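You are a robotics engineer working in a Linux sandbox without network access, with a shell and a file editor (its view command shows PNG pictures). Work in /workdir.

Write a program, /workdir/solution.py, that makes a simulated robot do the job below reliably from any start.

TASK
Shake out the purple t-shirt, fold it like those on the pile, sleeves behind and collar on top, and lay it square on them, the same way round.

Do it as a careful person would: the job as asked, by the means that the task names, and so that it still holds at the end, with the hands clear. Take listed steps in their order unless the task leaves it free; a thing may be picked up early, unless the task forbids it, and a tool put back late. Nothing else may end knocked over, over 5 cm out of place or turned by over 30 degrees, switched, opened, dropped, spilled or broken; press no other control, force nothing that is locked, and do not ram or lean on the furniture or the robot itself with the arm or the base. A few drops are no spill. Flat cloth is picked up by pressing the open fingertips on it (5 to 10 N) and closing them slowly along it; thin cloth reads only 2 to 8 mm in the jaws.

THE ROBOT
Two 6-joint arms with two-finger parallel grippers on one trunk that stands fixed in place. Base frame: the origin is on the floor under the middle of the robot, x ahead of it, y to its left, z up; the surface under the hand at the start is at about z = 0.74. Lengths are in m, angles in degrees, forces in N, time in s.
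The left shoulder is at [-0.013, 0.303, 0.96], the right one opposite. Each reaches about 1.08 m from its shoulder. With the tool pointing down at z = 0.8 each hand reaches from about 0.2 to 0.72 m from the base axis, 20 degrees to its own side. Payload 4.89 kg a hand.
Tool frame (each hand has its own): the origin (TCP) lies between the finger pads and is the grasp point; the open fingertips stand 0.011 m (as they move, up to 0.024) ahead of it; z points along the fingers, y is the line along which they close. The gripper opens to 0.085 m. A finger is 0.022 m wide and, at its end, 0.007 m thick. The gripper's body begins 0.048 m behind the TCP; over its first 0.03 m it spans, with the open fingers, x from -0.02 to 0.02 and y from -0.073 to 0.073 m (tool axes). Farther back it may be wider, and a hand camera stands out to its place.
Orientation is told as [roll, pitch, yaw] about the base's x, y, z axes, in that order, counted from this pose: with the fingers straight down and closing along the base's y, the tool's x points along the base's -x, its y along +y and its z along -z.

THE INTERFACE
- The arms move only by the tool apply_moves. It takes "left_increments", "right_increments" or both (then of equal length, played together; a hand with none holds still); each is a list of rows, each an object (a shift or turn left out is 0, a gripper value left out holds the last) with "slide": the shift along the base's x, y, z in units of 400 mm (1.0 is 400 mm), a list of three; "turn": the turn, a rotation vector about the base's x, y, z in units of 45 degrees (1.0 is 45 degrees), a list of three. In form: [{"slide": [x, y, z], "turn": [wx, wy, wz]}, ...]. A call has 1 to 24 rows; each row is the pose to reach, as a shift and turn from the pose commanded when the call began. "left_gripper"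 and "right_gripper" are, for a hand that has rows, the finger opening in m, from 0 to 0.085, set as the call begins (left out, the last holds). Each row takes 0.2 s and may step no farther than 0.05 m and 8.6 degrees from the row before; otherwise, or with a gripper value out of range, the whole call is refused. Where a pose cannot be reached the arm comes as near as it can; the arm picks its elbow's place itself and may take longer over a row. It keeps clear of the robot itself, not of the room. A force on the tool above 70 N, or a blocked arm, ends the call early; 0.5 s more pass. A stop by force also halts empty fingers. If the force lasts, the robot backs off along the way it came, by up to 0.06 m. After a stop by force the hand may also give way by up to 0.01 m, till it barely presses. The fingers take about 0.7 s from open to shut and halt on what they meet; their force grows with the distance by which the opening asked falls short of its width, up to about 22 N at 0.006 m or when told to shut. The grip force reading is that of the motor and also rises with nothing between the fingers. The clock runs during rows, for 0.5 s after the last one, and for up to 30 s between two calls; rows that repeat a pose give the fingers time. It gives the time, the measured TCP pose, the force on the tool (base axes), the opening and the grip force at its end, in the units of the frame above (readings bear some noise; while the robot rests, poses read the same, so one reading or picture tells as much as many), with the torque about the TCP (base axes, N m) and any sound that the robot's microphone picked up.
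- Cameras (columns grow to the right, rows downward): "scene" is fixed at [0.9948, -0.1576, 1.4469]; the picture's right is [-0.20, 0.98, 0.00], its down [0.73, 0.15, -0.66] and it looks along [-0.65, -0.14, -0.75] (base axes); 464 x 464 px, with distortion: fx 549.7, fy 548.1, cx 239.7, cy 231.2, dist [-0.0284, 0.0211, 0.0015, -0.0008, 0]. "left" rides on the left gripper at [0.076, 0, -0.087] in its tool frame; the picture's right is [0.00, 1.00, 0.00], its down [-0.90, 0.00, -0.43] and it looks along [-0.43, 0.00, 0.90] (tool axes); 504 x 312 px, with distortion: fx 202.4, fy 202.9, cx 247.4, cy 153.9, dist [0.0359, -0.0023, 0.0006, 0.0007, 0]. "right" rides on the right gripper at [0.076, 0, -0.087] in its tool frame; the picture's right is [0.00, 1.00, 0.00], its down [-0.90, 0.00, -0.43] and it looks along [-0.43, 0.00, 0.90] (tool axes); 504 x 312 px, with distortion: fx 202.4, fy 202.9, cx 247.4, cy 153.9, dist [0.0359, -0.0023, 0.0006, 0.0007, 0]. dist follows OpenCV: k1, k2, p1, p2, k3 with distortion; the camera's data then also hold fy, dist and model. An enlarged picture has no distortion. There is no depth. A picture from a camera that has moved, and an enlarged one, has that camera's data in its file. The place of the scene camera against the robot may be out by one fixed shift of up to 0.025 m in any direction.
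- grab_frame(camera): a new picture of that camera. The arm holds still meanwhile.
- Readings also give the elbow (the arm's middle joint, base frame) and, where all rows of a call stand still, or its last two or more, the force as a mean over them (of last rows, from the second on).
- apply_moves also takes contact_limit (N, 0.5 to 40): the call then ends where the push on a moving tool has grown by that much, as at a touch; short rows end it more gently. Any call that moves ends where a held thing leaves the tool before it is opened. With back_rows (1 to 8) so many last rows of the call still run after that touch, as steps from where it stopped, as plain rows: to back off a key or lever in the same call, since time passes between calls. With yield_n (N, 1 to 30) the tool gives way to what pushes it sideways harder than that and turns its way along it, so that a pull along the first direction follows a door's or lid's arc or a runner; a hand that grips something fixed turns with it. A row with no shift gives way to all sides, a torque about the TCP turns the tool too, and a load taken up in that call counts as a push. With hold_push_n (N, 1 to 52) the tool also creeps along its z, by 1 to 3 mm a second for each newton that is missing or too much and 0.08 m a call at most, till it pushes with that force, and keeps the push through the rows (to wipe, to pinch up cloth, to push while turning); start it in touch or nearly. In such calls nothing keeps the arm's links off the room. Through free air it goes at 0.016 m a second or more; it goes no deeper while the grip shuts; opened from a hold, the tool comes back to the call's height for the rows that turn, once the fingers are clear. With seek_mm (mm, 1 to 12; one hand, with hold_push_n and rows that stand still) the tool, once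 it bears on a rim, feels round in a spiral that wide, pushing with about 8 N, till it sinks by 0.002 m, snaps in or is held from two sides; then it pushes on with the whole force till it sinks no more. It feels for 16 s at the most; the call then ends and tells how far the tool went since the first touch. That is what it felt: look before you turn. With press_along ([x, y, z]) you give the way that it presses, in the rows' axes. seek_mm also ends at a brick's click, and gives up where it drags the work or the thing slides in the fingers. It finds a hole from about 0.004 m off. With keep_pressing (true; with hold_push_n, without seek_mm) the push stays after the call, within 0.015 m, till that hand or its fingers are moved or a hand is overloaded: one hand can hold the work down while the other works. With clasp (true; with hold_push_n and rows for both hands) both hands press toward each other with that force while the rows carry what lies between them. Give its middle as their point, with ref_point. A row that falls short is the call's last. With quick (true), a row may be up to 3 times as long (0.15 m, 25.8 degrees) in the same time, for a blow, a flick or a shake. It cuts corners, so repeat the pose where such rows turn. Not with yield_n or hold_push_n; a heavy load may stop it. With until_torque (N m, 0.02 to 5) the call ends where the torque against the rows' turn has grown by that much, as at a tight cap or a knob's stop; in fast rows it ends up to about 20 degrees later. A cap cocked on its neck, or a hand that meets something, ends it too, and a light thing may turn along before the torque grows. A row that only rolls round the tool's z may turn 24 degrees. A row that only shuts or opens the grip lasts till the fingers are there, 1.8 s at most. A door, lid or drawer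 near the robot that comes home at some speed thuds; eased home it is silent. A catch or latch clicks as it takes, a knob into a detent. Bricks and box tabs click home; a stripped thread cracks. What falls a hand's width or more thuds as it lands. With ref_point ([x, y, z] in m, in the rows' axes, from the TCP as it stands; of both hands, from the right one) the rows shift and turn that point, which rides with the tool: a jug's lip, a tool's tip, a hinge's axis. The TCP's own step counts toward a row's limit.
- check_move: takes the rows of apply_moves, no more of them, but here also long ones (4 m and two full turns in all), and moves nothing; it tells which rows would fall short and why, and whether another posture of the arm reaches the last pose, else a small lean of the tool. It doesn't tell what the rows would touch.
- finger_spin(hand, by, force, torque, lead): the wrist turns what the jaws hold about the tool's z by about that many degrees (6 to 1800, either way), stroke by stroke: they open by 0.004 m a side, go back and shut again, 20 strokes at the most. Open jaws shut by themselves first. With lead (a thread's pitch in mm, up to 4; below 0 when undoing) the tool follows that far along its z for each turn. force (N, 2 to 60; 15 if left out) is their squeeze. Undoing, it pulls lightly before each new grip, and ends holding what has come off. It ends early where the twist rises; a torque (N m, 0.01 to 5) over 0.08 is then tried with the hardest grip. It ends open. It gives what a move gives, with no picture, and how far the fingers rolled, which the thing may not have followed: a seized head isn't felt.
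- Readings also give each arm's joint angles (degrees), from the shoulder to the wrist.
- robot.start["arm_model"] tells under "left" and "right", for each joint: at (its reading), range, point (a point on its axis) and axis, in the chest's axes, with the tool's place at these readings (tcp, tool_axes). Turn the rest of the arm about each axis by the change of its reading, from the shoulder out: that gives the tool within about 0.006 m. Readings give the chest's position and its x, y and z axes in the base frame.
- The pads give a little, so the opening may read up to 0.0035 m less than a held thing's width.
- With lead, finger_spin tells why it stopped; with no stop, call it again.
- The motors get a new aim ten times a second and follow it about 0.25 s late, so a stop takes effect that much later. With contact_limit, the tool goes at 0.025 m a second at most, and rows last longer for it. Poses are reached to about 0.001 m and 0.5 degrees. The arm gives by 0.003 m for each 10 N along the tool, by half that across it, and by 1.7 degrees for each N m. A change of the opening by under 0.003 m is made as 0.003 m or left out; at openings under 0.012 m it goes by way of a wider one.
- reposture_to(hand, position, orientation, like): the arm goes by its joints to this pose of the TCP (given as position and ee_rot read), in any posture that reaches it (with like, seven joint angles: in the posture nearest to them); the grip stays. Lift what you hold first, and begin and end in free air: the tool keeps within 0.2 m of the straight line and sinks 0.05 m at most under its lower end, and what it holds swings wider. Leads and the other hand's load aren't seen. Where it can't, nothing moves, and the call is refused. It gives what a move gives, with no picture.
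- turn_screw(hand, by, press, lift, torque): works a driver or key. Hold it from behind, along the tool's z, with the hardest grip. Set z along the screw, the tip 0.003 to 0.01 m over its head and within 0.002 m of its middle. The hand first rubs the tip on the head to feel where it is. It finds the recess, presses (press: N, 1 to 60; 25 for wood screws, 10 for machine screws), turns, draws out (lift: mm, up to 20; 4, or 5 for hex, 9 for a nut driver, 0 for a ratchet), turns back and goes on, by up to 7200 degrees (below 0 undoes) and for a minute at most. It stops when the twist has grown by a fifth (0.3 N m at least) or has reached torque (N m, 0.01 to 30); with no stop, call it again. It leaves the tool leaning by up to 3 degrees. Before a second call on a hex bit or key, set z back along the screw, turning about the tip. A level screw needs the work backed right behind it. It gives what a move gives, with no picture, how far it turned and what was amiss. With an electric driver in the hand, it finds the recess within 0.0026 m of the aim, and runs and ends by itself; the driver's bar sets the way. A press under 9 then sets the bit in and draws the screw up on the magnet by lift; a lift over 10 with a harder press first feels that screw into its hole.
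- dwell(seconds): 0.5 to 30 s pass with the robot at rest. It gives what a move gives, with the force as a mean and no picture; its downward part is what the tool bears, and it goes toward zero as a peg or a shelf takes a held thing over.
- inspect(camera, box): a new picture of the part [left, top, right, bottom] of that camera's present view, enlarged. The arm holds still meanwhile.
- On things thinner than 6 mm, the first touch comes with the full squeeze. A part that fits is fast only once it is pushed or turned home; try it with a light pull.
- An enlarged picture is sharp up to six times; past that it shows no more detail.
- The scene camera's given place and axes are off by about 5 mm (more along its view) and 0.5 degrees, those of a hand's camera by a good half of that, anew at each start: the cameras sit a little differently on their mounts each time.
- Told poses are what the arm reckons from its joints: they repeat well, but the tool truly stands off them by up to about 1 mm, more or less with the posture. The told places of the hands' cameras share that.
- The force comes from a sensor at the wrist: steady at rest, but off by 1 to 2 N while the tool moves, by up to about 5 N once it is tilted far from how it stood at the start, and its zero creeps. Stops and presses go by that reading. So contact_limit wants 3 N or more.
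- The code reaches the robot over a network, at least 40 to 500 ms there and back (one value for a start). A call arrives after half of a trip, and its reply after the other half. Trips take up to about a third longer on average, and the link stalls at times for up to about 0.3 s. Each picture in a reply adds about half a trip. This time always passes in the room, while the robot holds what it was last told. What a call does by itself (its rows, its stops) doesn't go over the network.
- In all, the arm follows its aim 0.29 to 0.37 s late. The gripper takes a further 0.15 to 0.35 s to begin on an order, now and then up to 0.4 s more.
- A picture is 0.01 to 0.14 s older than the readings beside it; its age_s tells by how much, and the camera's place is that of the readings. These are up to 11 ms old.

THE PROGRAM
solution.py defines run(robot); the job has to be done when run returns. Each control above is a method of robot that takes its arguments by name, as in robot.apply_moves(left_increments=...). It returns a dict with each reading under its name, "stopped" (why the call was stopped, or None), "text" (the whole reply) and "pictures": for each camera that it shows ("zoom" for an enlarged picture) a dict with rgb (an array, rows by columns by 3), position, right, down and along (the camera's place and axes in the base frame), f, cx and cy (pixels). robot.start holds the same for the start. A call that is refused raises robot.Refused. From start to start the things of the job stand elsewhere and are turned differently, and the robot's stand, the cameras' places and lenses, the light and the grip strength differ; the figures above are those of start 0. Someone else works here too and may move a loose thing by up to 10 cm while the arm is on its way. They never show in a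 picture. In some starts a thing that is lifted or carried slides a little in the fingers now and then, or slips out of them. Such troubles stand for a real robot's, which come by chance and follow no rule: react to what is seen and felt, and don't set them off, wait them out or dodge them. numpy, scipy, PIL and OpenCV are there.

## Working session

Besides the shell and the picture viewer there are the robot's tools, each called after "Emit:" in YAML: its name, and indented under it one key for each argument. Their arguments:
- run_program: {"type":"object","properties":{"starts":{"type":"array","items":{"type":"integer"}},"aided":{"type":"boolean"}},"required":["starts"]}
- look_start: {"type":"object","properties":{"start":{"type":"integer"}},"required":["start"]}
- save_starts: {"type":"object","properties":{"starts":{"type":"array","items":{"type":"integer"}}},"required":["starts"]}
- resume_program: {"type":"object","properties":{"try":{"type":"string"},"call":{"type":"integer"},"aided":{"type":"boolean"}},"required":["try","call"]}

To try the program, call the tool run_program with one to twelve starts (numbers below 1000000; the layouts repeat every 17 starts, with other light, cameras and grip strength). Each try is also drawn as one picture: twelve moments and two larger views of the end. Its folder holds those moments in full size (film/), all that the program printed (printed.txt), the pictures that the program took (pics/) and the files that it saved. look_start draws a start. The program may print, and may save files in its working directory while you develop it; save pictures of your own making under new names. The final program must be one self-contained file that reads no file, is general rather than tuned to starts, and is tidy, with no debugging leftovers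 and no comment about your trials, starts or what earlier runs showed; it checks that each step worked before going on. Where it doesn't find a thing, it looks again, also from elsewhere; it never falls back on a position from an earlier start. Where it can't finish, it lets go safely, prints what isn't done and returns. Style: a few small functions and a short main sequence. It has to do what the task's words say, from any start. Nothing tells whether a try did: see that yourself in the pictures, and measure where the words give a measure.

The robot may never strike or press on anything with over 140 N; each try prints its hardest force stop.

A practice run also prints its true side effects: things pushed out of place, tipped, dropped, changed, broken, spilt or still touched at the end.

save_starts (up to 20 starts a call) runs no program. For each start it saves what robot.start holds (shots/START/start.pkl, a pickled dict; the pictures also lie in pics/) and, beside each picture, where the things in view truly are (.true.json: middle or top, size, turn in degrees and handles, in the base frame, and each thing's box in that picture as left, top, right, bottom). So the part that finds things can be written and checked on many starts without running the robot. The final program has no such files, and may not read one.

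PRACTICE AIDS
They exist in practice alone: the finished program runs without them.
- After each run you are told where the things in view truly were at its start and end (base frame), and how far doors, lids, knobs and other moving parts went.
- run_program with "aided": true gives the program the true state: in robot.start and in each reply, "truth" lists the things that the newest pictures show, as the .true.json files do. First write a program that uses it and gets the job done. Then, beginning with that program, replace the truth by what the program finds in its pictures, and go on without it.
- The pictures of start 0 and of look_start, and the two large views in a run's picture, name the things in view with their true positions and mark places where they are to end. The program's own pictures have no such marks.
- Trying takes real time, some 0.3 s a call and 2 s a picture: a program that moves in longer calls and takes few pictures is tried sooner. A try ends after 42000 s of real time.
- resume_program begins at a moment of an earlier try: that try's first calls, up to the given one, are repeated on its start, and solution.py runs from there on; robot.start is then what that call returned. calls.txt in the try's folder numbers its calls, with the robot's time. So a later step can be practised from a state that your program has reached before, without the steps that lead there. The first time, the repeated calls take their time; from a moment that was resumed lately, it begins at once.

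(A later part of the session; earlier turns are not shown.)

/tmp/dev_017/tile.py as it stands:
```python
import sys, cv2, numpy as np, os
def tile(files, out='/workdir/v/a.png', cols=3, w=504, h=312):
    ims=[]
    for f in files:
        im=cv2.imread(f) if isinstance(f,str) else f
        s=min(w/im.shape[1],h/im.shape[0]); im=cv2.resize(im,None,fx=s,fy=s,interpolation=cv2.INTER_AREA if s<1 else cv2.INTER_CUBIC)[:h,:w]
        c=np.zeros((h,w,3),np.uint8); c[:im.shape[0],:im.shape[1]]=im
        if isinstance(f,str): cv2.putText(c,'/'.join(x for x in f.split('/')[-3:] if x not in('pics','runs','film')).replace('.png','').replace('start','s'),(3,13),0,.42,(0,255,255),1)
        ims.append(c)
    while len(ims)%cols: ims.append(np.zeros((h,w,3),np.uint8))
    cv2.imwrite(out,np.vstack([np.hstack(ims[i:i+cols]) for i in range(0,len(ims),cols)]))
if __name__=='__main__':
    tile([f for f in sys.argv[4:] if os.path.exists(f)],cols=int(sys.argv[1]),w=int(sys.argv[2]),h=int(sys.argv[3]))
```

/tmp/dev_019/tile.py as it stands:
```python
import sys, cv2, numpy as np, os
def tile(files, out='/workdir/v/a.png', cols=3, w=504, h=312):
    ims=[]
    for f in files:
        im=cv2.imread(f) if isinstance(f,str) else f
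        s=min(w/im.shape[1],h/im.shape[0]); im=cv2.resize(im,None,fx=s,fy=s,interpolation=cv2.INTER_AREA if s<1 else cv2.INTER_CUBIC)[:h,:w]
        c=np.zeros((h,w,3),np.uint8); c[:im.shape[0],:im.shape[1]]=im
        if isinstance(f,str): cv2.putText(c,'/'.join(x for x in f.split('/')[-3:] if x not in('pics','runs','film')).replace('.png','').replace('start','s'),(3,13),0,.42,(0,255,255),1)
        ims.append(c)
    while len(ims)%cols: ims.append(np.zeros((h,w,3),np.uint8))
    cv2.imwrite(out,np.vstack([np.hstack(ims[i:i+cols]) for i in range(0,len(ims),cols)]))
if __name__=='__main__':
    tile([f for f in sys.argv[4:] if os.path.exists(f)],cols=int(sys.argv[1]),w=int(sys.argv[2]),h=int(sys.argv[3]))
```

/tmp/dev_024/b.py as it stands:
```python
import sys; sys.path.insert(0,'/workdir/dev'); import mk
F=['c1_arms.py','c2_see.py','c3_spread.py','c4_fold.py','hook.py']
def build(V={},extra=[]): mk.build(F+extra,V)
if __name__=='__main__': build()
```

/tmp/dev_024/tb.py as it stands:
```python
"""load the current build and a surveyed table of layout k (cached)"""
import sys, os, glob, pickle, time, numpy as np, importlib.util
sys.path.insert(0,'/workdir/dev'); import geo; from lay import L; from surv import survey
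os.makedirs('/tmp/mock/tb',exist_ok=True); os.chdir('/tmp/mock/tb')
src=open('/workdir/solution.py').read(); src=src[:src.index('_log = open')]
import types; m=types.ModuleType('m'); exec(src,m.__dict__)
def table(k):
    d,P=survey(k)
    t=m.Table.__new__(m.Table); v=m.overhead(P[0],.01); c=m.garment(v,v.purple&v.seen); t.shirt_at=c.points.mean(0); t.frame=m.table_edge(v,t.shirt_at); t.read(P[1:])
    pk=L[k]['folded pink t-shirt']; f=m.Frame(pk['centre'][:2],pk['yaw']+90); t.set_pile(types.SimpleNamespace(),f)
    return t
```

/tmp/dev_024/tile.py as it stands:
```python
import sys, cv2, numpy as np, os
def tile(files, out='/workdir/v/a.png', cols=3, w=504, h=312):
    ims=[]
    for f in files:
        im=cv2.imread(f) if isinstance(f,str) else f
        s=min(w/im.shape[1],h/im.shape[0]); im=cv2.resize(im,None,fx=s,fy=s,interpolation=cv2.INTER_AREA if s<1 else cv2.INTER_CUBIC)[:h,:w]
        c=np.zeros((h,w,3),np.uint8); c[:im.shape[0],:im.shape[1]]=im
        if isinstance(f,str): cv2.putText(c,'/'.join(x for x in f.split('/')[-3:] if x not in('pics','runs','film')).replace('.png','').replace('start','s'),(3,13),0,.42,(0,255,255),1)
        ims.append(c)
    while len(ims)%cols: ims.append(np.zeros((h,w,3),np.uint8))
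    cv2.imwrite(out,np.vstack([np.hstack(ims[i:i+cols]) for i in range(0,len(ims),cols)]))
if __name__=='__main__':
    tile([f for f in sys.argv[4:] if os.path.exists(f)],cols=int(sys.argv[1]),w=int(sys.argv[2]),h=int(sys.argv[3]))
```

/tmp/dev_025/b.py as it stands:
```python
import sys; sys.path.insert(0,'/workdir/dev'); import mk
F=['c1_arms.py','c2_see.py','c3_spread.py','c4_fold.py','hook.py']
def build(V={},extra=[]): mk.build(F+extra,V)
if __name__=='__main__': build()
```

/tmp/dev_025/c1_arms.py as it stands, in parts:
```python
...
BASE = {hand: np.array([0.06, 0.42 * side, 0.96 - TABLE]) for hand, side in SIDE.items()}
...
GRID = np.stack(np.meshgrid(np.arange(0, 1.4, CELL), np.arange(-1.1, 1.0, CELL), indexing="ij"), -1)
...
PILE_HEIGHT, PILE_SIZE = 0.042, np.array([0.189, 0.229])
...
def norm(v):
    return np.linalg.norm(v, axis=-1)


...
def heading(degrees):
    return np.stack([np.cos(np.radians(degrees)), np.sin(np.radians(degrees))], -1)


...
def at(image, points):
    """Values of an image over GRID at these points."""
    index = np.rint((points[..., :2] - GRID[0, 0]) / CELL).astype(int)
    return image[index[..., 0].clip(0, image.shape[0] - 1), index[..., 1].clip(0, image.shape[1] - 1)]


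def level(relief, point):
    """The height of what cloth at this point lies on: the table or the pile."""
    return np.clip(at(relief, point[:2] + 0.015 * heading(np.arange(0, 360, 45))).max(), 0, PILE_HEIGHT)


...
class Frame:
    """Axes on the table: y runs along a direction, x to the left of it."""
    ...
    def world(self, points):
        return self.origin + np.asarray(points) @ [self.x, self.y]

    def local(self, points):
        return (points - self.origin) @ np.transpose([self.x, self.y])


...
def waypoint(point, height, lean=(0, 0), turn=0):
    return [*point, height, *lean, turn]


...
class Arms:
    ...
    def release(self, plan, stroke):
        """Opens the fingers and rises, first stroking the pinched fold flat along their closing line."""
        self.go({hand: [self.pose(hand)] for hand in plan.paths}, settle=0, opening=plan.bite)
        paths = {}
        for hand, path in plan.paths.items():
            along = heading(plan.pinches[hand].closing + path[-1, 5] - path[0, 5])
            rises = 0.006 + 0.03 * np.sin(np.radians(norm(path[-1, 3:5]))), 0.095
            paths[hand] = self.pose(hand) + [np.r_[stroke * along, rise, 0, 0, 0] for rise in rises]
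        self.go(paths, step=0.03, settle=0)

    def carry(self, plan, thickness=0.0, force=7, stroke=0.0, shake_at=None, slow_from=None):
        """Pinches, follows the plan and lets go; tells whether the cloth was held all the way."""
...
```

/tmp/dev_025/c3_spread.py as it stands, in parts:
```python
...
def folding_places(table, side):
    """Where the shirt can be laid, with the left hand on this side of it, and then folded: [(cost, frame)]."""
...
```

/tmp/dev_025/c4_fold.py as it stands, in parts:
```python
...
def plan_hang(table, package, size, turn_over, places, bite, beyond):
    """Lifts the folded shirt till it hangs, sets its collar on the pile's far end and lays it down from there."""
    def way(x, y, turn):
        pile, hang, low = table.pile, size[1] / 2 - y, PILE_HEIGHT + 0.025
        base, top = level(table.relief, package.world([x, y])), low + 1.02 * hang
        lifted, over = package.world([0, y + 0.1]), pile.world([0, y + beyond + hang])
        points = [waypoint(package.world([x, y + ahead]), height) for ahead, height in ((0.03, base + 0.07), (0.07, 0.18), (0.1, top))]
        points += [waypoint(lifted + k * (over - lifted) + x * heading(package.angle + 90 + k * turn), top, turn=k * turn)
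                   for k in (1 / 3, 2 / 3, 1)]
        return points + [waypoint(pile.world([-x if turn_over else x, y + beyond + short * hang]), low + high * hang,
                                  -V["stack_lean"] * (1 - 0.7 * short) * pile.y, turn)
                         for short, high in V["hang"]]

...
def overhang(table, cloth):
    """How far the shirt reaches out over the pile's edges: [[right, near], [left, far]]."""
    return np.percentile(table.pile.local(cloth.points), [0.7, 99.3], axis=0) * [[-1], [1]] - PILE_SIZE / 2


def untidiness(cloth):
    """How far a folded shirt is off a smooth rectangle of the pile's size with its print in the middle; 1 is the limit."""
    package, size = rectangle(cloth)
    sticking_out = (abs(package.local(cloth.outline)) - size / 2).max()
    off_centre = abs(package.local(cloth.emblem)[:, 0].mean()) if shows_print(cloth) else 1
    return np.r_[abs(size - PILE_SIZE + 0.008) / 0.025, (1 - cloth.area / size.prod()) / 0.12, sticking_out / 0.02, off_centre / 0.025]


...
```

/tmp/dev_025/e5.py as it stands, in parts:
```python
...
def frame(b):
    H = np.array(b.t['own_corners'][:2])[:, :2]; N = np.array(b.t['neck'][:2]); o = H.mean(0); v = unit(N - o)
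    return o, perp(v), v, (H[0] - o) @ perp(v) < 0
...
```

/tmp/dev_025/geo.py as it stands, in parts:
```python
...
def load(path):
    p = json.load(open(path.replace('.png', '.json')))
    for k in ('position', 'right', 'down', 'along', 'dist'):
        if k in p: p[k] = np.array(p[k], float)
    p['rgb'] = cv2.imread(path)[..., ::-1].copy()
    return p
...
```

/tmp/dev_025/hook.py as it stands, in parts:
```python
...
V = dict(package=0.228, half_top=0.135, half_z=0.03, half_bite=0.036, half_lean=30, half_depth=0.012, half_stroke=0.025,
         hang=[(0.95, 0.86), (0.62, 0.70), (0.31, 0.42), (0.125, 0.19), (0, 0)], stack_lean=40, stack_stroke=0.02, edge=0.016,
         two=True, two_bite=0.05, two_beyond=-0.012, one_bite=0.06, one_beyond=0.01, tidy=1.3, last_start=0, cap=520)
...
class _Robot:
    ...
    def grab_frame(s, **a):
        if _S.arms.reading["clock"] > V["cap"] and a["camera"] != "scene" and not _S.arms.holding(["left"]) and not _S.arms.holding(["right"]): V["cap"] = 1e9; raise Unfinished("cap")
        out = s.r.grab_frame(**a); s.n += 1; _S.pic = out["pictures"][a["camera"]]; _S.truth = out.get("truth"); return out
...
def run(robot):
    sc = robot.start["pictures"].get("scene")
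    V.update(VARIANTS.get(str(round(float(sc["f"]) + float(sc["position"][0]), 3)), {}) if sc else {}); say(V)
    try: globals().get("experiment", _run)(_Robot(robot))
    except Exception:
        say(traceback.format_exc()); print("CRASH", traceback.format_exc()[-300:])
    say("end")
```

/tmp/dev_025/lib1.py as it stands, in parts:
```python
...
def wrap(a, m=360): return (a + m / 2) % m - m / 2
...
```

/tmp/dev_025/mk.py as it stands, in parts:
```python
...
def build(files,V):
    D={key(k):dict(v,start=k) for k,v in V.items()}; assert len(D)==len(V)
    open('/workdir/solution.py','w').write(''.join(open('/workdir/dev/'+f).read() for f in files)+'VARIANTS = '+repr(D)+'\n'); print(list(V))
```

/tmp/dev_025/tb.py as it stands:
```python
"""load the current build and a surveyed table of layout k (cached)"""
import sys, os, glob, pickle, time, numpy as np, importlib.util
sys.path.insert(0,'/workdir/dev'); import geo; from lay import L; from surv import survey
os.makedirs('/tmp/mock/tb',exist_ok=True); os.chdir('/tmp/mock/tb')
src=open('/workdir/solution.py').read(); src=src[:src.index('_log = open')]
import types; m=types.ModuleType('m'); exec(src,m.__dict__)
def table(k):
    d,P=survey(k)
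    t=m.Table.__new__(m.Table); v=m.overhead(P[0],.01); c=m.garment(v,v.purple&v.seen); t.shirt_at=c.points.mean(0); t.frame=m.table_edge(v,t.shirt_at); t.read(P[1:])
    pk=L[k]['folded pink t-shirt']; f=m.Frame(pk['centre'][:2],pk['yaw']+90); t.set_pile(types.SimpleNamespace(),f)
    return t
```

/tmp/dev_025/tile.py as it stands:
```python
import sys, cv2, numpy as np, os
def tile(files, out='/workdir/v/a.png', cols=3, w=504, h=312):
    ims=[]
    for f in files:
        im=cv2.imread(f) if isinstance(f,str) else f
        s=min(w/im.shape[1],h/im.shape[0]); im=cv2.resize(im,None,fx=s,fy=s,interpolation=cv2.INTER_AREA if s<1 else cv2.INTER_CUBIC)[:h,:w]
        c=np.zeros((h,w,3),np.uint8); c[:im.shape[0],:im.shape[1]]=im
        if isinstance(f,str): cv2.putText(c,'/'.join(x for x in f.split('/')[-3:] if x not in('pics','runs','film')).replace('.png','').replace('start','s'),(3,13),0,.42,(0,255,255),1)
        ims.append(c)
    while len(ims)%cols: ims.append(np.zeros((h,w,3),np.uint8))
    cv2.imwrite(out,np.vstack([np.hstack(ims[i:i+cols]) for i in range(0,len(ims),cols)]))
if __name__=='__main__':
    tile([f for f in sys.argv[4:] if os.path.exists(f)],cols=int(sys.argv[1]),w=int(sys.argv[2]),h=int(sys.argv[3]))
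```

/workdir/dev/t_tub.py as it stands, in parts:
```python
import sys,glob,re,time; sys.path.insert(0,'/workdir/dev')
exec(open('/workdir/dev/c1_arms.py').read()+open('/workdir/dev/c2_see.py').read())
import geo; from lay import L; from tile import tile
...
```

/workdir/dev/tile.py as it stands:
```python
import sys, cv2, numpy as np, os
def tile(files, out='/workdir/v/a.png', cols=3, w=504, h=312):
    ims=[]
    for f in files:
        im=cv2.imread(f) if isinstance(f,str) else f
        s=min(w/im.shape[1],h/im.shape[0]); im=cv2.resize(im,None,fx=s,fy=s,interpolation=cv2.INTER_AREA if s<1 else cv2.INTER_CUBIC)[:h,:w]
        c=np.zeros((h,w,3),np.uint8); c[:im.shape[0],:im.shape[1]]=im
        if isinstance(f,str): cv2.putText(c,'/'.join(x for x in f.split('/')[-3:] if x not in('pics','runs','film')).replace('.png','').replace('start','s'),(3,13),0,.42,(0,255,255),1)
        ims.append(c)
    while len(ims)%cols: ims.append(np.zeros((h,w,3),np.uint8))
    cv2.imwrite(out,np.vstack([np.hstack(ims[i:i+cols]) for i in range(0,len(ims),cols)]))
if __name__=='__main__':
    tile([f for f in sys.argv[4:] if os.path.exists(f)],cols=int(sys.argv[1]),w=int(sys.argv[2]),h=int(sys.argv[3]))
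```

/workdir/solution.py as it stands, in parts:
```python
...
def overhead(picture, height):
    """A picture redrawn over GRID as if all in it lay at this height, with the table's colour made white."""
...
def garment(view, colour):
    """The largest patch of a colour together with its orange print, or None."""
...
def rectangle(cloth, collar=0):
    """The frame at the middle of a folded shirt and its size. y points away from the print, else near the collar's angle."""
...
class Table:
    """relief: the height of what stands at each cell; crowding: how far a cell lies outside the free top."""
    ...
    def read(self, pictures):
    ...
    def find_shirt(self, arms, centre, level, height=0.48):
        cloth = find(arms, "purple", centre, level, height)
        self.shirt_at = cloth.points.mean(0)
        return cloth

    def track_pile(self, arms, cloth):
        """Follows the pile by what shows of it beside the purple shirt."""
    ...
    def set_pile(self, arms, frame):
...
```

```bash
cd /workdir; python3 - <<'E'
import re
p='dev/c4_fold.py'; s=open(p).read()
s=s.replace('''        lifted, over = package.world([0, y + 0.1]), pile.world([0, y + beyond + hang])''','''        lifted, over = package.world([0, y + 0.1]), pile.world([0, y + V["over"]])''')
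s=s.replace('''        return points + [waypoint(pile.world([-x if turn_over else x, y + beyond + short * hang]), low + high * hang,
                                  -V["stack_lean"] * (1 - 0.7 * short) * pile.y, turn)
                         for short, high in V["hang"]]''','''        return points + [waypoint(pile.world([-x if turn_over else x, y + beyond + ahead]), height, -lean * pile.y, turn)
                         for ahead, height, lean in V["lay"]]''')
open(p,'w').write(s)
p='dev/c1_arms.py'; s=open(p).read()
s=s.replace('''    return np.clip(at(relief, point[:2] + 0.015 * heading(np.arange(0, 360, 45))).max(), 0, PILE_HEIGHT)''','''    return PILE_HEIGHT * (at(relief, point) == PILE_HEIGHT)''')
s=s.replace('''            rises = 0.006 + 0.03 * np.sin(np.radians(norm(path[-1, 3:5]))), 0.095
''','''            rises = V.get("rise", 0.006) + 0.03 * np.sin(np.radians(norm(path[-1, 3:5]))), 0.095
''')
open(p,'w').write(s)
p='dev/hook.py'; s=open(p).read()
s=s.replace('''hang=[(0.95, 0.86), (0.62, 0.70), (0.31, 0.42), (0.125, 0.19), (0, 0)], stack_lean=40,''','''over=0.26, lay=[(0.25, 0.165, 10), (0.19, 0.13, 20), (0.11, 0.10, 30), (0.05, 0.08, 20), (0, 0.067, 0)],''')
open(p,'w').write(s)
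E
cat > dev/x4.py <<'E'
def experiment(robot):
    V["cap"] = 1e9; V.update(X)
    arms = Arms(robot); table = Table.__new__(Table)
    table.fixed = np.zeros(GRID.shape[:2]); table.top = table.fixed == 0; table.pile_at = np.array([0.447, -0.594])
    view = overhead(robot.start["pictures"]["right"], 0.014); cloth = garment(view, view.purple & view.seen)
    table.set_pile(arms, Frame(table.pile_at, -31))
    package, size = rectangle(cloth, 50)
    for k, step in enumerate(STEPS):
        V.update(step)
        plan = plan_hang(table, package, size, k == 0, [0], V["one_bite"], V["one_beyond"])
        arms.carry(plan, thickness=0.014, force=12, stroke=-V["stack_stroke"], slow_from=7)
        cloth = table.find_shirt(arms, table.pile.origin, PILE_HEIGHT + 0.01, height=0.36)
        table.track_pile(arms, cloth); overhang(table, cloth); untidiness(cloth)
        cloth.emblem = cloth.emblem[:0]; package, size = rectangle(cloth, table.pile.angle)
def peek(arms):
    for c in ("scene", "right"):
        cv2.imwrite(f"p{_S.k:02d}_{arms.robot.n}_{c}.png", np.asarray(arms.robot.grab_frame(camera=c)["pictures"][c]["rgb"])[..., ::-1])
    return True
E
cat > dev/xp.py <<'E'
X = {}
STEPS = [dict(one_bite=0.05, one_beyond=0.0, stack_stroke=0.06, rise=0.0), dict(stack_stroke=0.02, rise=0.006)]
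E
python3 -c "
import sys; sys.path.insert(0,'/workdir/dev'); import b; b.build({}, ['x4.py','xp.py'])"; ls runs/025_start43/pics | head -40 | tr '\n' ' '; python3 -m py_compile solution.py; grep -n "grab_frame" runs/025_start43/calls.txt | head -20 | tr '\n' ';'
```

```text
[]
000_left.json 000_left.png 000_right.json 000_right.png 000_scene.json 000_scene.png 002_right.json 002_right.png 004_right.json 004_right.png 007_right.json 007_right.png 009_right.json 009_right.png 012_right.json 012_right.png 015_right.json 015_right.png 033_right.json 033_right.png 049_right.json 049_right.png 065_right.json 065_right.png 083_right.json 083_right.png 094_right.json 094_right.png 105_right.json 105_right.png 115_right.json 115_right.png 127_right.json 127_right.png 129_right.json 129_right.png 137_scene.json 137_scene.png 138_left.json 138_left.png 2:2 2.7 s grab_frame;4:4 5.3 s grab_frame;6:6 7.3 s grab_frame;8:8 9.4 s grab_frame;10:10 13.4 s grab_frame;12:12 24.4 s grab_frame;25:25 55.0 s grab_frame;37:37 86.0 s grab_frame;49:49 122.1 s grab_frame;63:63 161.9 s grab_frame;72:72 184.5 s grab_frame;81:81 201.7 s grab_frame;90:90 221.9 s grab_frame;100:100 251.8 s grab_frame;102:102 254.5 s grab_frame;109:109 270.8 s grab_frame;110:110 271.1 s grab_frame;111:111 271.4 s grab_frame;116:116 281.9 s grab_frame;125:125 302.2 s grab_frame;
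```

```bash
cd /workdir; sed -i 's/view = overhead(robot.start\["pictures"\]\["right"\], 0.014)/view = overhead(robot.grab_frame(camera="right")["pictures"]["right"], 0.014)/' dev/x4.py
sed -i 's/    sc = robot.start\["pictures"\].get("scene")/    sc = VARIANTS and robot.start["pictures"].get("scene")/' dev/hook.py
python3 -c "
import sys; sys.path.insert(0,'/workdir/dev'); import b; b.build({}, ['x4.py','xp.py'])"
cat > /tmp/t4.py <<'E'
import sys,os,numpy as np,importlib.util; sys.path.insert(0,'/workdir/dev'); import geo, mock1
os.makedirs('/tmp/mock/x',exist_ok=True); os.chdir('/tmp/mock/x')
sp=importlib.util.spec_from_file_location('m','/workdir/solution.py'); m=importlib.util.module_from_spec(sp); sp.loader.exec_module(m)
Q=[geo.load('/workdir/runs/025_start43/pics/%s_right.png'%n) for n in ('127','139','144','139','144','139','144','139','144')]
class Robot(mock1.Robot):
    def apply_moves(s,**a): return dict(super().apply_moves(**a),stopped=None,text='')
    def grab_frame(s,camera): return dict(pictures={camera:Q.pop(0) if camera!='scene' else Q[0]})
m.run(Robot(43,None)); print(open('log.txt').read())
E
python3 /tmp/t4.py | cut -c1-220
```

```text
[]
 {'package': 0.228, 'half_top': 0.135, 'half_z': 0.03, 'half_bite': 0.036, 'half_lean': 30, 'half_depth': 0.012, 'half_stroke': 0.025, 'over': 0.26, 'lay': [(0.25, 0.165, 10), (0.19, 0.13, 20), (0.11, 0.1, 30), (0.05, 0.
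   0.0   pile [0.447, -0.594] -31.0
   0.0   rect [0.734, -0.273] 48.0 [0.195, 0.206] extent [[-0.101, -0.105], [0.099, 0.114]]
   0.0 plan_hang call 1
   0.0   plan [[0.678, -0.335]] (35, []) cpu 0.5
   0.0       right closing 48 from [0.678, -0.335, 0.0, 0.0, 0.0, -42.0] to [0.396, -0.564, 0.067, -5.574, 5.018, 59.0] leans [0, 0, 0, 0, 0, 0, 0, 8, 15, 22, 15, 8]
   7.8   pinch True ('right', 0.002, [0.017, 0.019, 0.02], [0.0, 0.0, 12.0])
  19.0   release ('right', 0.002, [0.0, 0.0, 0.0])
  24.9   see purple 1 call 13 [0.464, -0.591] area 0.0357 emblem 28 whole True
  24.9   pile [0.448, -0.594] -31.5
  24.9   overhang [[-0.016, -0.022], [0.015, 0.011]]
  24.9   rect [0.469, -0.589] -28.0 [0.184, 0.217] extent [[-0.094, -0.115], [0.098, 0.122]]
  24.9   untidy [0.14, 0.15, 0.92, 0.69, 0.54]
  24.9   rect [0.469, -0.589] -28.0 [0.184, 0.217] extent [[-0.094, -0.115], [0.098, 0.122]]
  24.9 plan_hang call 13
  24.9   plan [[0.39, -0.547]] (10, []) cpu 0.6
  24.9       right closing -28 from [0.39, -0.547, 0.042, 0.0, 0.0, 62.0] to [0.393, -0.561, 0.067, -6.622, 3.521, 58.468] leans [0, 0, 0, 0, 0, 0, 0, 8, 15, 22, 15, 8]
  32.7   pinch True ('right', 0.002, [0.022, -0.012, 0.02], [0.0, 0.0, 12.0])
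  42.1   release ('right', 0.002, [0.0, 0.0, -0.0])
  47.4   see purple 2 call 25 [0.464, -0.591] area 0.0357 emblem 28 whole True
  47.4   pile [0.448, -0.594] -31.5
  47.4   overhang [[-0.016, -0.022], [0.015, 0.011]]
  47.4   rect [0.469, -0.589] -28.0 [0.184, 0.217] extent [[-0.094, -0.115], [0.098, 0.122]]
  47.4   untidy [0.14, 0.15, 0.92, 0.69, 0.54]
  47.4   rect [0.469, -0.589] -28.0 [0.184, 0.217] extent [[-0.094, -0.115], [0.098, 0.122]]
  47.4 end
```

Emit:
resume_program:
  try: "025_start43"
  call: 99
  aided: true

```text
start 43: the program ran to its end; ended at 310 s after 27 calls; force stops 0; side effects: none; picture: runs/026_start43/film.png
truly, at the start (base frame, m): purple t-shirt middle [0.677, -0.331, 0.772], its own corners (two of the hem, then the upper outer ends) [[0.738, -0.382, 0.741], [0.68, -0.338, 0.741], [0.713, -0.227, 0.741], [0.663, -0.423, 0.741]], the middle of its top edge [0.635, -0.254, 0.745], 20% lying open; folded pink t-shirt middle [0.452, -0.6, 0.771], turned -121.0 degrees; folded yellow t-shirt middle [0.456, -0.602, 0.75], turned -122.0 degrees
truly, at the end (base frame, m): purple t-shirt middle [0.488, -0.608, 0.8], its own corners (two of the hem, then the upper outer ends) [[0.588, -0.616, 0.764], [0.553, -0.646, 0.784], [0.549, -0.706, 0.758], [0.536, -0.584, 0.802]], the middle of its top edge [0.565, -0.64, 0.805], 25% lying open; folded pink t-shirt middle [0.456, -0.605, 0.771], turned -121.0 degrees; folded yellow t-shirt middle [0.47, -0.611, 0.75], turned -123.0 degrees
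```

```bash
cd /workdir; ls runs/026_start43; sed "s/{'centre.*//" runs/026_start43/log.txt | grep -v SHORT | cut -c1-200; python3 dev/tile.py 3 500 450 runs/026_start43/w*.png runs/026_start43/p*.png
```

```text
calls.txt
film
film.png
log.txt
p00_7_scene.png
p00_8_right.png
p01_20_scene.png
p01_21_right.png
pics
poses.txt
printed.txt
solution.py
v01_placed.png
v02_placed.png
w01_placed.png
w02_placed.png
 {'package': 0.228, 'half_top': 0.135, 'half_z': 0.03, 'half_bite': 0.036, 'half_lean': 30, 'half_depth': 0.012, 'half_stroke': 0.025, 'over': 0.26, 'lay': [(0.25, 0.165, 10), (0.19, 0.13, 20), (0.11,
 251.7   pile [0.447, -0.594] -31.0
 251.7   rect [0.734, -0.273] 46.0 [0.195, 0.206] extent [[-0.1, -0.105], [0.099, 0.114]]
 251.7 plan_hang call 1
 251.7   plan [[0.676, -0.333]] (35, []) cpu 2.8
 251.7       right closing 46 from [0.676, -0.333, 0.0, 0.0, 0.0, -44.0] to [0.396, -0.563, 0.067, -5.395, 5.21, 59.0] leans [0, 0, 0, 0, 0, 0, 0, 8, 15, 22, 15, 8]
 262.0   pinch True ('right', 0.0061, [0.018, 0.017, 0.005], [-2.8, -2.5, 13.6])
 274.4   release ('right', 0.0051, [-0.0, -0.0, 0.001])
 281.5   see purple 1 call 14 [0.453, -0.586] area 0.0402 emblem 38 whole True 
 281.5   pile [0.454, -0.591] -32.2
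 281.5   overhang [[-0.004, -0.005], [0.003, -0.006]]
 281.5   rect [0.455, -0.587] -33.0 [0.19, 0.217] extent [[-0.101, -0.112], [0.1, 0.121]]
 281.5   untidy [0.35, 0.17, 0.19, 0.64, 0.11]
 281.5   rect [0.455, -0.587] -33.0 [0.19, 0.217] extent [[-0.101, -0.112], [0.1, 0.121]]
 281.5 plan_hang call 14
 281.5   plan [[0.38, -0.539]] (9, []) cpu 0.8
 281.5       right closing -33 from [0.38, -0.539, 0.042, 0.0, 0.0, 57.0] to [0.4, -0.557, 0.067, -6.29, 4.085, 57.761] leans [0, 0, 0, 0, 0, 0, 0, 8, 15, 23, 15, 8]
 294.0   pinch True ('right', 0.0035, [0.021, -0.012, 0.004], [-2.0, 2.1, 5.5])
 303.7   release ('right', 0.0035, [0.0, -0.0, -0.0])
 309.8   see purple 2 call 27 [0.489, -0.601] area 0.0369 emblem 32 whole True 
 309.8   pile [0.452, -0.599] -30.8
 309.8   overhang [[-0.006, -0.029], [0.019, 0.016]]
 309.8   rect [0.48, -0.598] -32.0 [0.197, 0.214] extent [[-0.112, -0.114], [0.108, 0.113]]
 309.8   untidy [0.64, 0.27, 1.05, 0.69, 0.12]
 309.8   rect [0.48, -0.598] -32.0 [0.197, 0.214] extent [[-0.112, -0.114], [0.108, 0.113]]
 309.8 end
```

View /workdir/v/a.png

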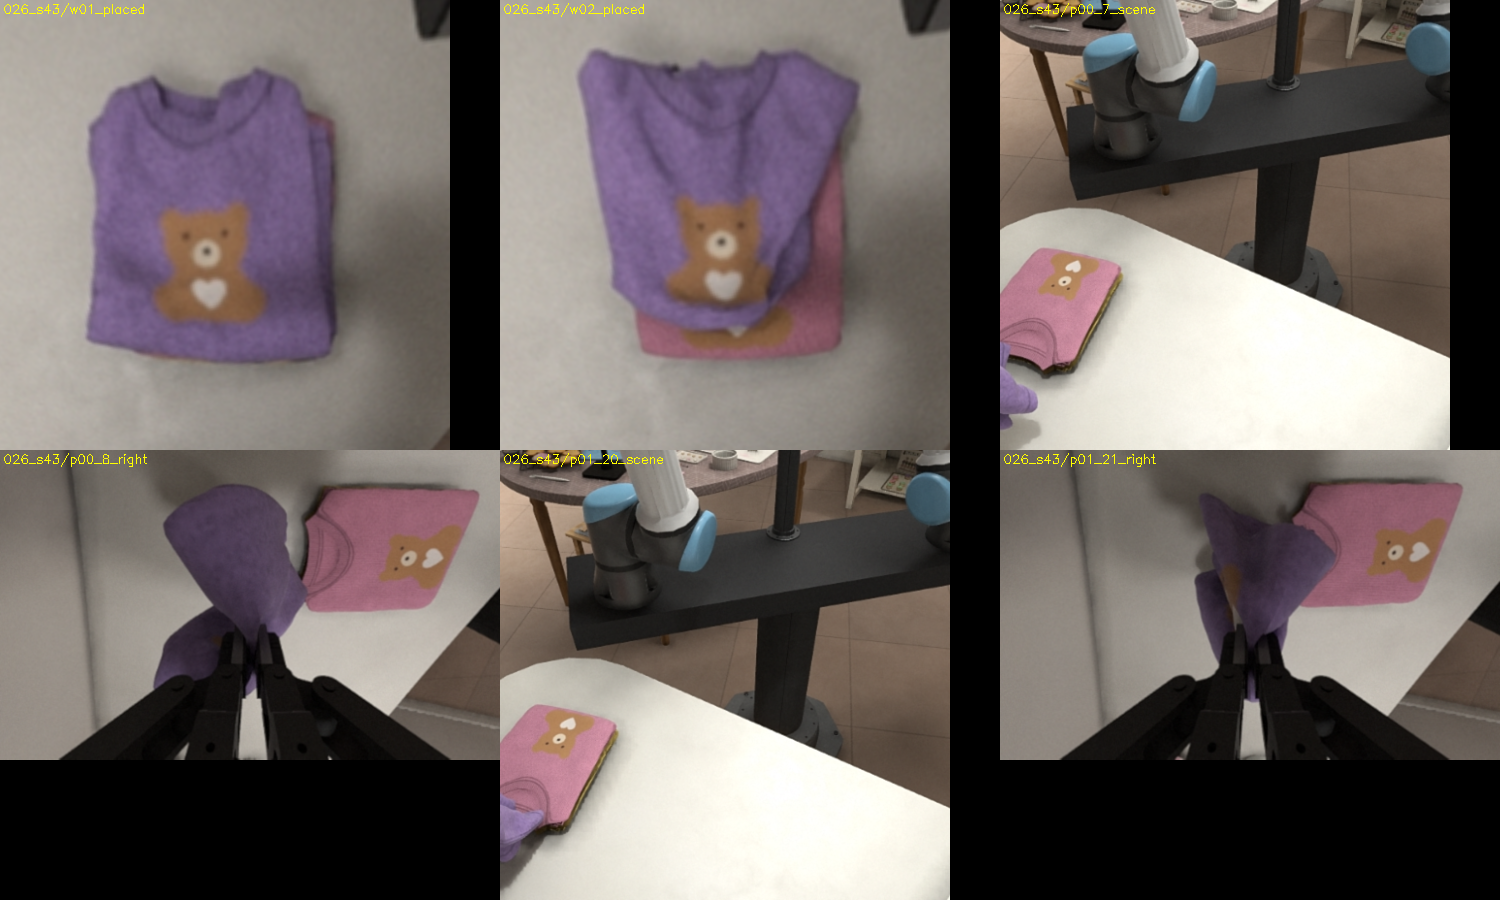

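```bash
cd /workdir; python3 dev/b.py; cat > dev/t_map.py <<'E'
"""maps of the layouts with the chosen folding places"""
from tb import *
import cv2, mock1
from tile import tile
ims=[]
for k in map(int,sys.argv[1:]):
    t=table(k); t0=time.time()
    im=np.full(t.relief.shape+(3,),255,np.uint8); im[t.relief<0]=170; im[t.crowding==0]=(210,255,210); im[t.relief>0]=(150,150,255); im[t.relief>.05]=(255,150,100); im[t.relief>.5]=60
    px=lambda p:np.rint((p-m.GRID[0,0])/m.CELL)[...,::-1].astype(np.int32)
    txt=[]
    for side,col in ((1,(0,0,200)),(-1,(200,0,0))):
        P=sorted(m.folding_places(t,side),key=lambda o:o[0])
        for i,(c,f) in enumerate(P[:2]):
            cv2.polylines(im,[px(f.world(mock1.FLAT+[0,-.015]))],True,col,2-i)
        txt.append([(round(c),round(m.wrap(f.angle-t.frame.angle)),t.frame.local(f.origin).round(2).tolist()) for c,f in P[:4]])
    for h in m.SIDE:
        for r in (.3,.85): cv2.circle(im,tuple(px(m.BASE[h][:2]).tolist()),int(r/m.CELL),(0,0,0),1)
    im=np.ascontiguousarray(im[600:0:-1,900:0:-1]); cv2.putText(im,str(k),(5,40),0,1.4,(0,0,0),3); ims.append(im)
    print(k,'table',round(t.frame.angle),'time',round(time.time()-t0,1)); [print('   ',x) for x in txt]
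tile(ims,cols=4,w=495,h=330)
E
cd dev; OMP_NUM_THREADS=1 python3 t_map.py 0 1 2 3 4 5 6 7 8 9 10 11 12 13 14 15 16
```

```text
[]
0 table -45 time 6.9
    [(219, 80, [-0.25, 0.21]), (224, 90, [-0.24, 0.24]), (328, 70, [-0.21, 0.14]), (460, 100, [-0.2, 0.25])]
    [(269, -90, [0.18, 0.25]), (351, -80, [0.19, 0.17]), (395, -100, [0.17, 0.28]), (478, -110, [0.17, 0.28])]
1 table -1 time 8.8
    [(129, 0, [-0.07, 0.05]), (144, -10, [-0.04, 0.08]), (171, 10, [-0.15, 0.05]), (172, -20, [0.03, 0.08])]
    [(86, 160, [-0.14, 0.47]), (99, -180, [-0.04, 0.47]), (106, 170, [-0.11, 0.48]), (342, 140, [-0.19, 0.47])]
2 table -46 time 7.2
    [(239, 90, [-0.24, 0.29]), (239, 80, [-0.22, 0.27]), (374, 60, [-0.17, 0.1]), (385, 70, [-0.21, 0.19])]
    [(305, -80, [0.18, 0.22]), (350, -110, [0.14, 0.33]), (476, -120, [0.14, 0.33]), (481, -90, [0.2, 0.25])]
3 table -1 time 9.1
    [(209, -10, [-0.04, 0.05]), (231, 0, [-0.1, 0.02]), (240, -20, [0.04, 0.05]), (316, -30, [0.11, 0.07])]
    [(137, 160, [-0.16, 0.48]), (138, 150, [-0.19, 0.48]), (146, 170, [-0.11, 0.47]), (168, -180, [-0.05, 0.45])]
4 table -46 time 7.8
    [(384, 70, [-0.2, 0.14]), (514, 60, [-0.19, 0.06]), (617, 80, [-0.24, 0.21]), (639, 90, [-0.24, 0.23])]
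    [(321, -90, [0.19, 0.22]), (555, -100, [0.18, 0.28]), (605, -80, [0.21, 0.16]), (690, -120, [0.18, 0.28])]
5 table 1 time 9.1
    [(104, 0, [-0.06, 0.05]), (115, -30, [0.07, 0.13]), (117, -10, [-0.03, 0.08]), (120, -20, [0.02, 0.11])]
    [(65, 160, [-0.16, 0.46]), (77, 170, [-0.08, 0.48]), (77, -180, [-0.05, 0.46]), (102, -140, [0.09, 0.42])]
6 table -46 time 8.1
    [(170, 90, [-0.24, 0.3]), (185, 100, [-0.23, 0.31]), (186, 80, [-0.24, 0.28]), (266, 60, [-0.2, 0.14])]
    [(214, -90, [0.18, 0.26]), (236, -100, [0.15, 0.38]), (243, -130, [0.13, 0.36]), (253, -140, [0.1, 0.36])]
7 table -1 time 10.4
    [(147, -10, [-0.03, 0.08]), (167, 0, [-0.08, 0.03]), (184, -20, [0.05, 0.11]), (206, -50, [0.11, 0.14])]
    [(112, 160, [-0.12, 0.48]), (119, -180, [-0.04, 0.48]), (124, 170, [-0.08, 0.48]), (363, 150, [-0.14, 0.5])]
8 table -46 time 7.1
    [(278, 90, [-0.24, 0.29]), (332, 100, [-0.23, 0.28]), (377, 80, [-0.23, 0.19]), (390, 70, [-0.24, 0.18])]
    [(492, -90, [0.2, 0.23]), (496, -100, [0.2, 0.32]), (523, -110, [0.18, 0.32]), (545, -120, [0.18, 0.32])]
9 table -46 time 7.2
    [(268, 90, [-0.22, 0.29]), (390, 60, [-0.17, 0.1]), (409, 110, [-0.17, 0.29]), (473, 80, [-0.23, 0.21])]
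    [(396, -100, [0.2, 0.3]), (407, -90, [0.21, 0.31]), (494, -80, [0.21, 0.19]), (536, -110, [0.18, 0.32])]
10 table -1 time 9.3
    [(228, -10, [0.0, 0.04]), (240, -20, [0.1, 0.07]), (257, 0, [-0.11, 0.02]), (278, -30, [0.11, 0.07])]
    [(135, 160, [-0.09, 0.47]), (142, -180, [-0.06, 0.47]), (155, 170, [-0.07, 0.48]), (352, 150, [-0.14, 0.45])]
11 table -46 time 7.6
    [(240, 80, [-0.26, 0.25]), (269, 100, [-0.25, 0.28]), (326, 90, [-0.27, 0.28]), (471, 70, [-0.24, 0.18])]
    [(293, -80, [0.15, 0.23]), (353, -90, [0.17, 0.26]), (459, -120, [0.11, 0.32]), (589, -130, [0.12, 0.31])]
12 table -46 time 8.5
    [(241, 100, [-0.23, 0.3]), (316, 90, [-0.24, 0.25]), (358, 110, [-0.21, 0.3]), (364, 70, [-0.22, 0.18])]
    [(250, -80, [0.19, 0.22]), (279, -100, [0.16, 0.27]), (282, -110, [0.14, 0.31]), (297, -120, [0.13, 0.32])]
13 table -46 time 7.4
    [(271, 90, [-0.22, 0.28]), (396, 60, [-0.18, 0.1]), (411, 110, [-0.19, 0.29]), (428, 100, [-0.22, 0.28])]
    [(417, -90, [0.2, 0.29]), (501, -80, [0.19, 0.19]), (526, -100, [0.17, 0.33]), (543, -110, [0.16, 0.32])]
14 table -46 time 8.0
    [(196, 90, [-0.23, 0.29]), (228, 80, [-0.2, 0.27]), (292, 100, [-0.19, 0.3]), (345, 70, [-0.19, 0.19])]
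    [(273, -90, [0.19, 0.25]), (284, -80, [0.2, 0.24]), (314, -110, [0.16, 0.33]), (421, -100, [0.17, 0.34])]
15 table 0 time 9.5
    [(101, 0, [-0.05, 0.05]), (119, -10, [-0.02, 0.08]), (131, -20, [0.03, 0.11]), (153, 10, [-0.08, 0.06])]
    [(58, 160, [-0.14, 0.46]), (76, 170, [-0.08, 0.48]), (113, -150, [0.1, 0.45]), (115, -160, [0.06, 0.48])]
16 table -45 time 8.8
    [(148, 90, [-0.21, 0.25]), (166, 100, [-0.22, 0.33]), (264, 60, [-0.2, 0.13]), (370, 80, [-0.21, 0.2])]
    [(177, -110, [0.19, 0.35]), (186, -100, [0.21, 0.33]), (278, -90, [0.23, 0.26]), (298, -120, [0.17, 0.36])]
```

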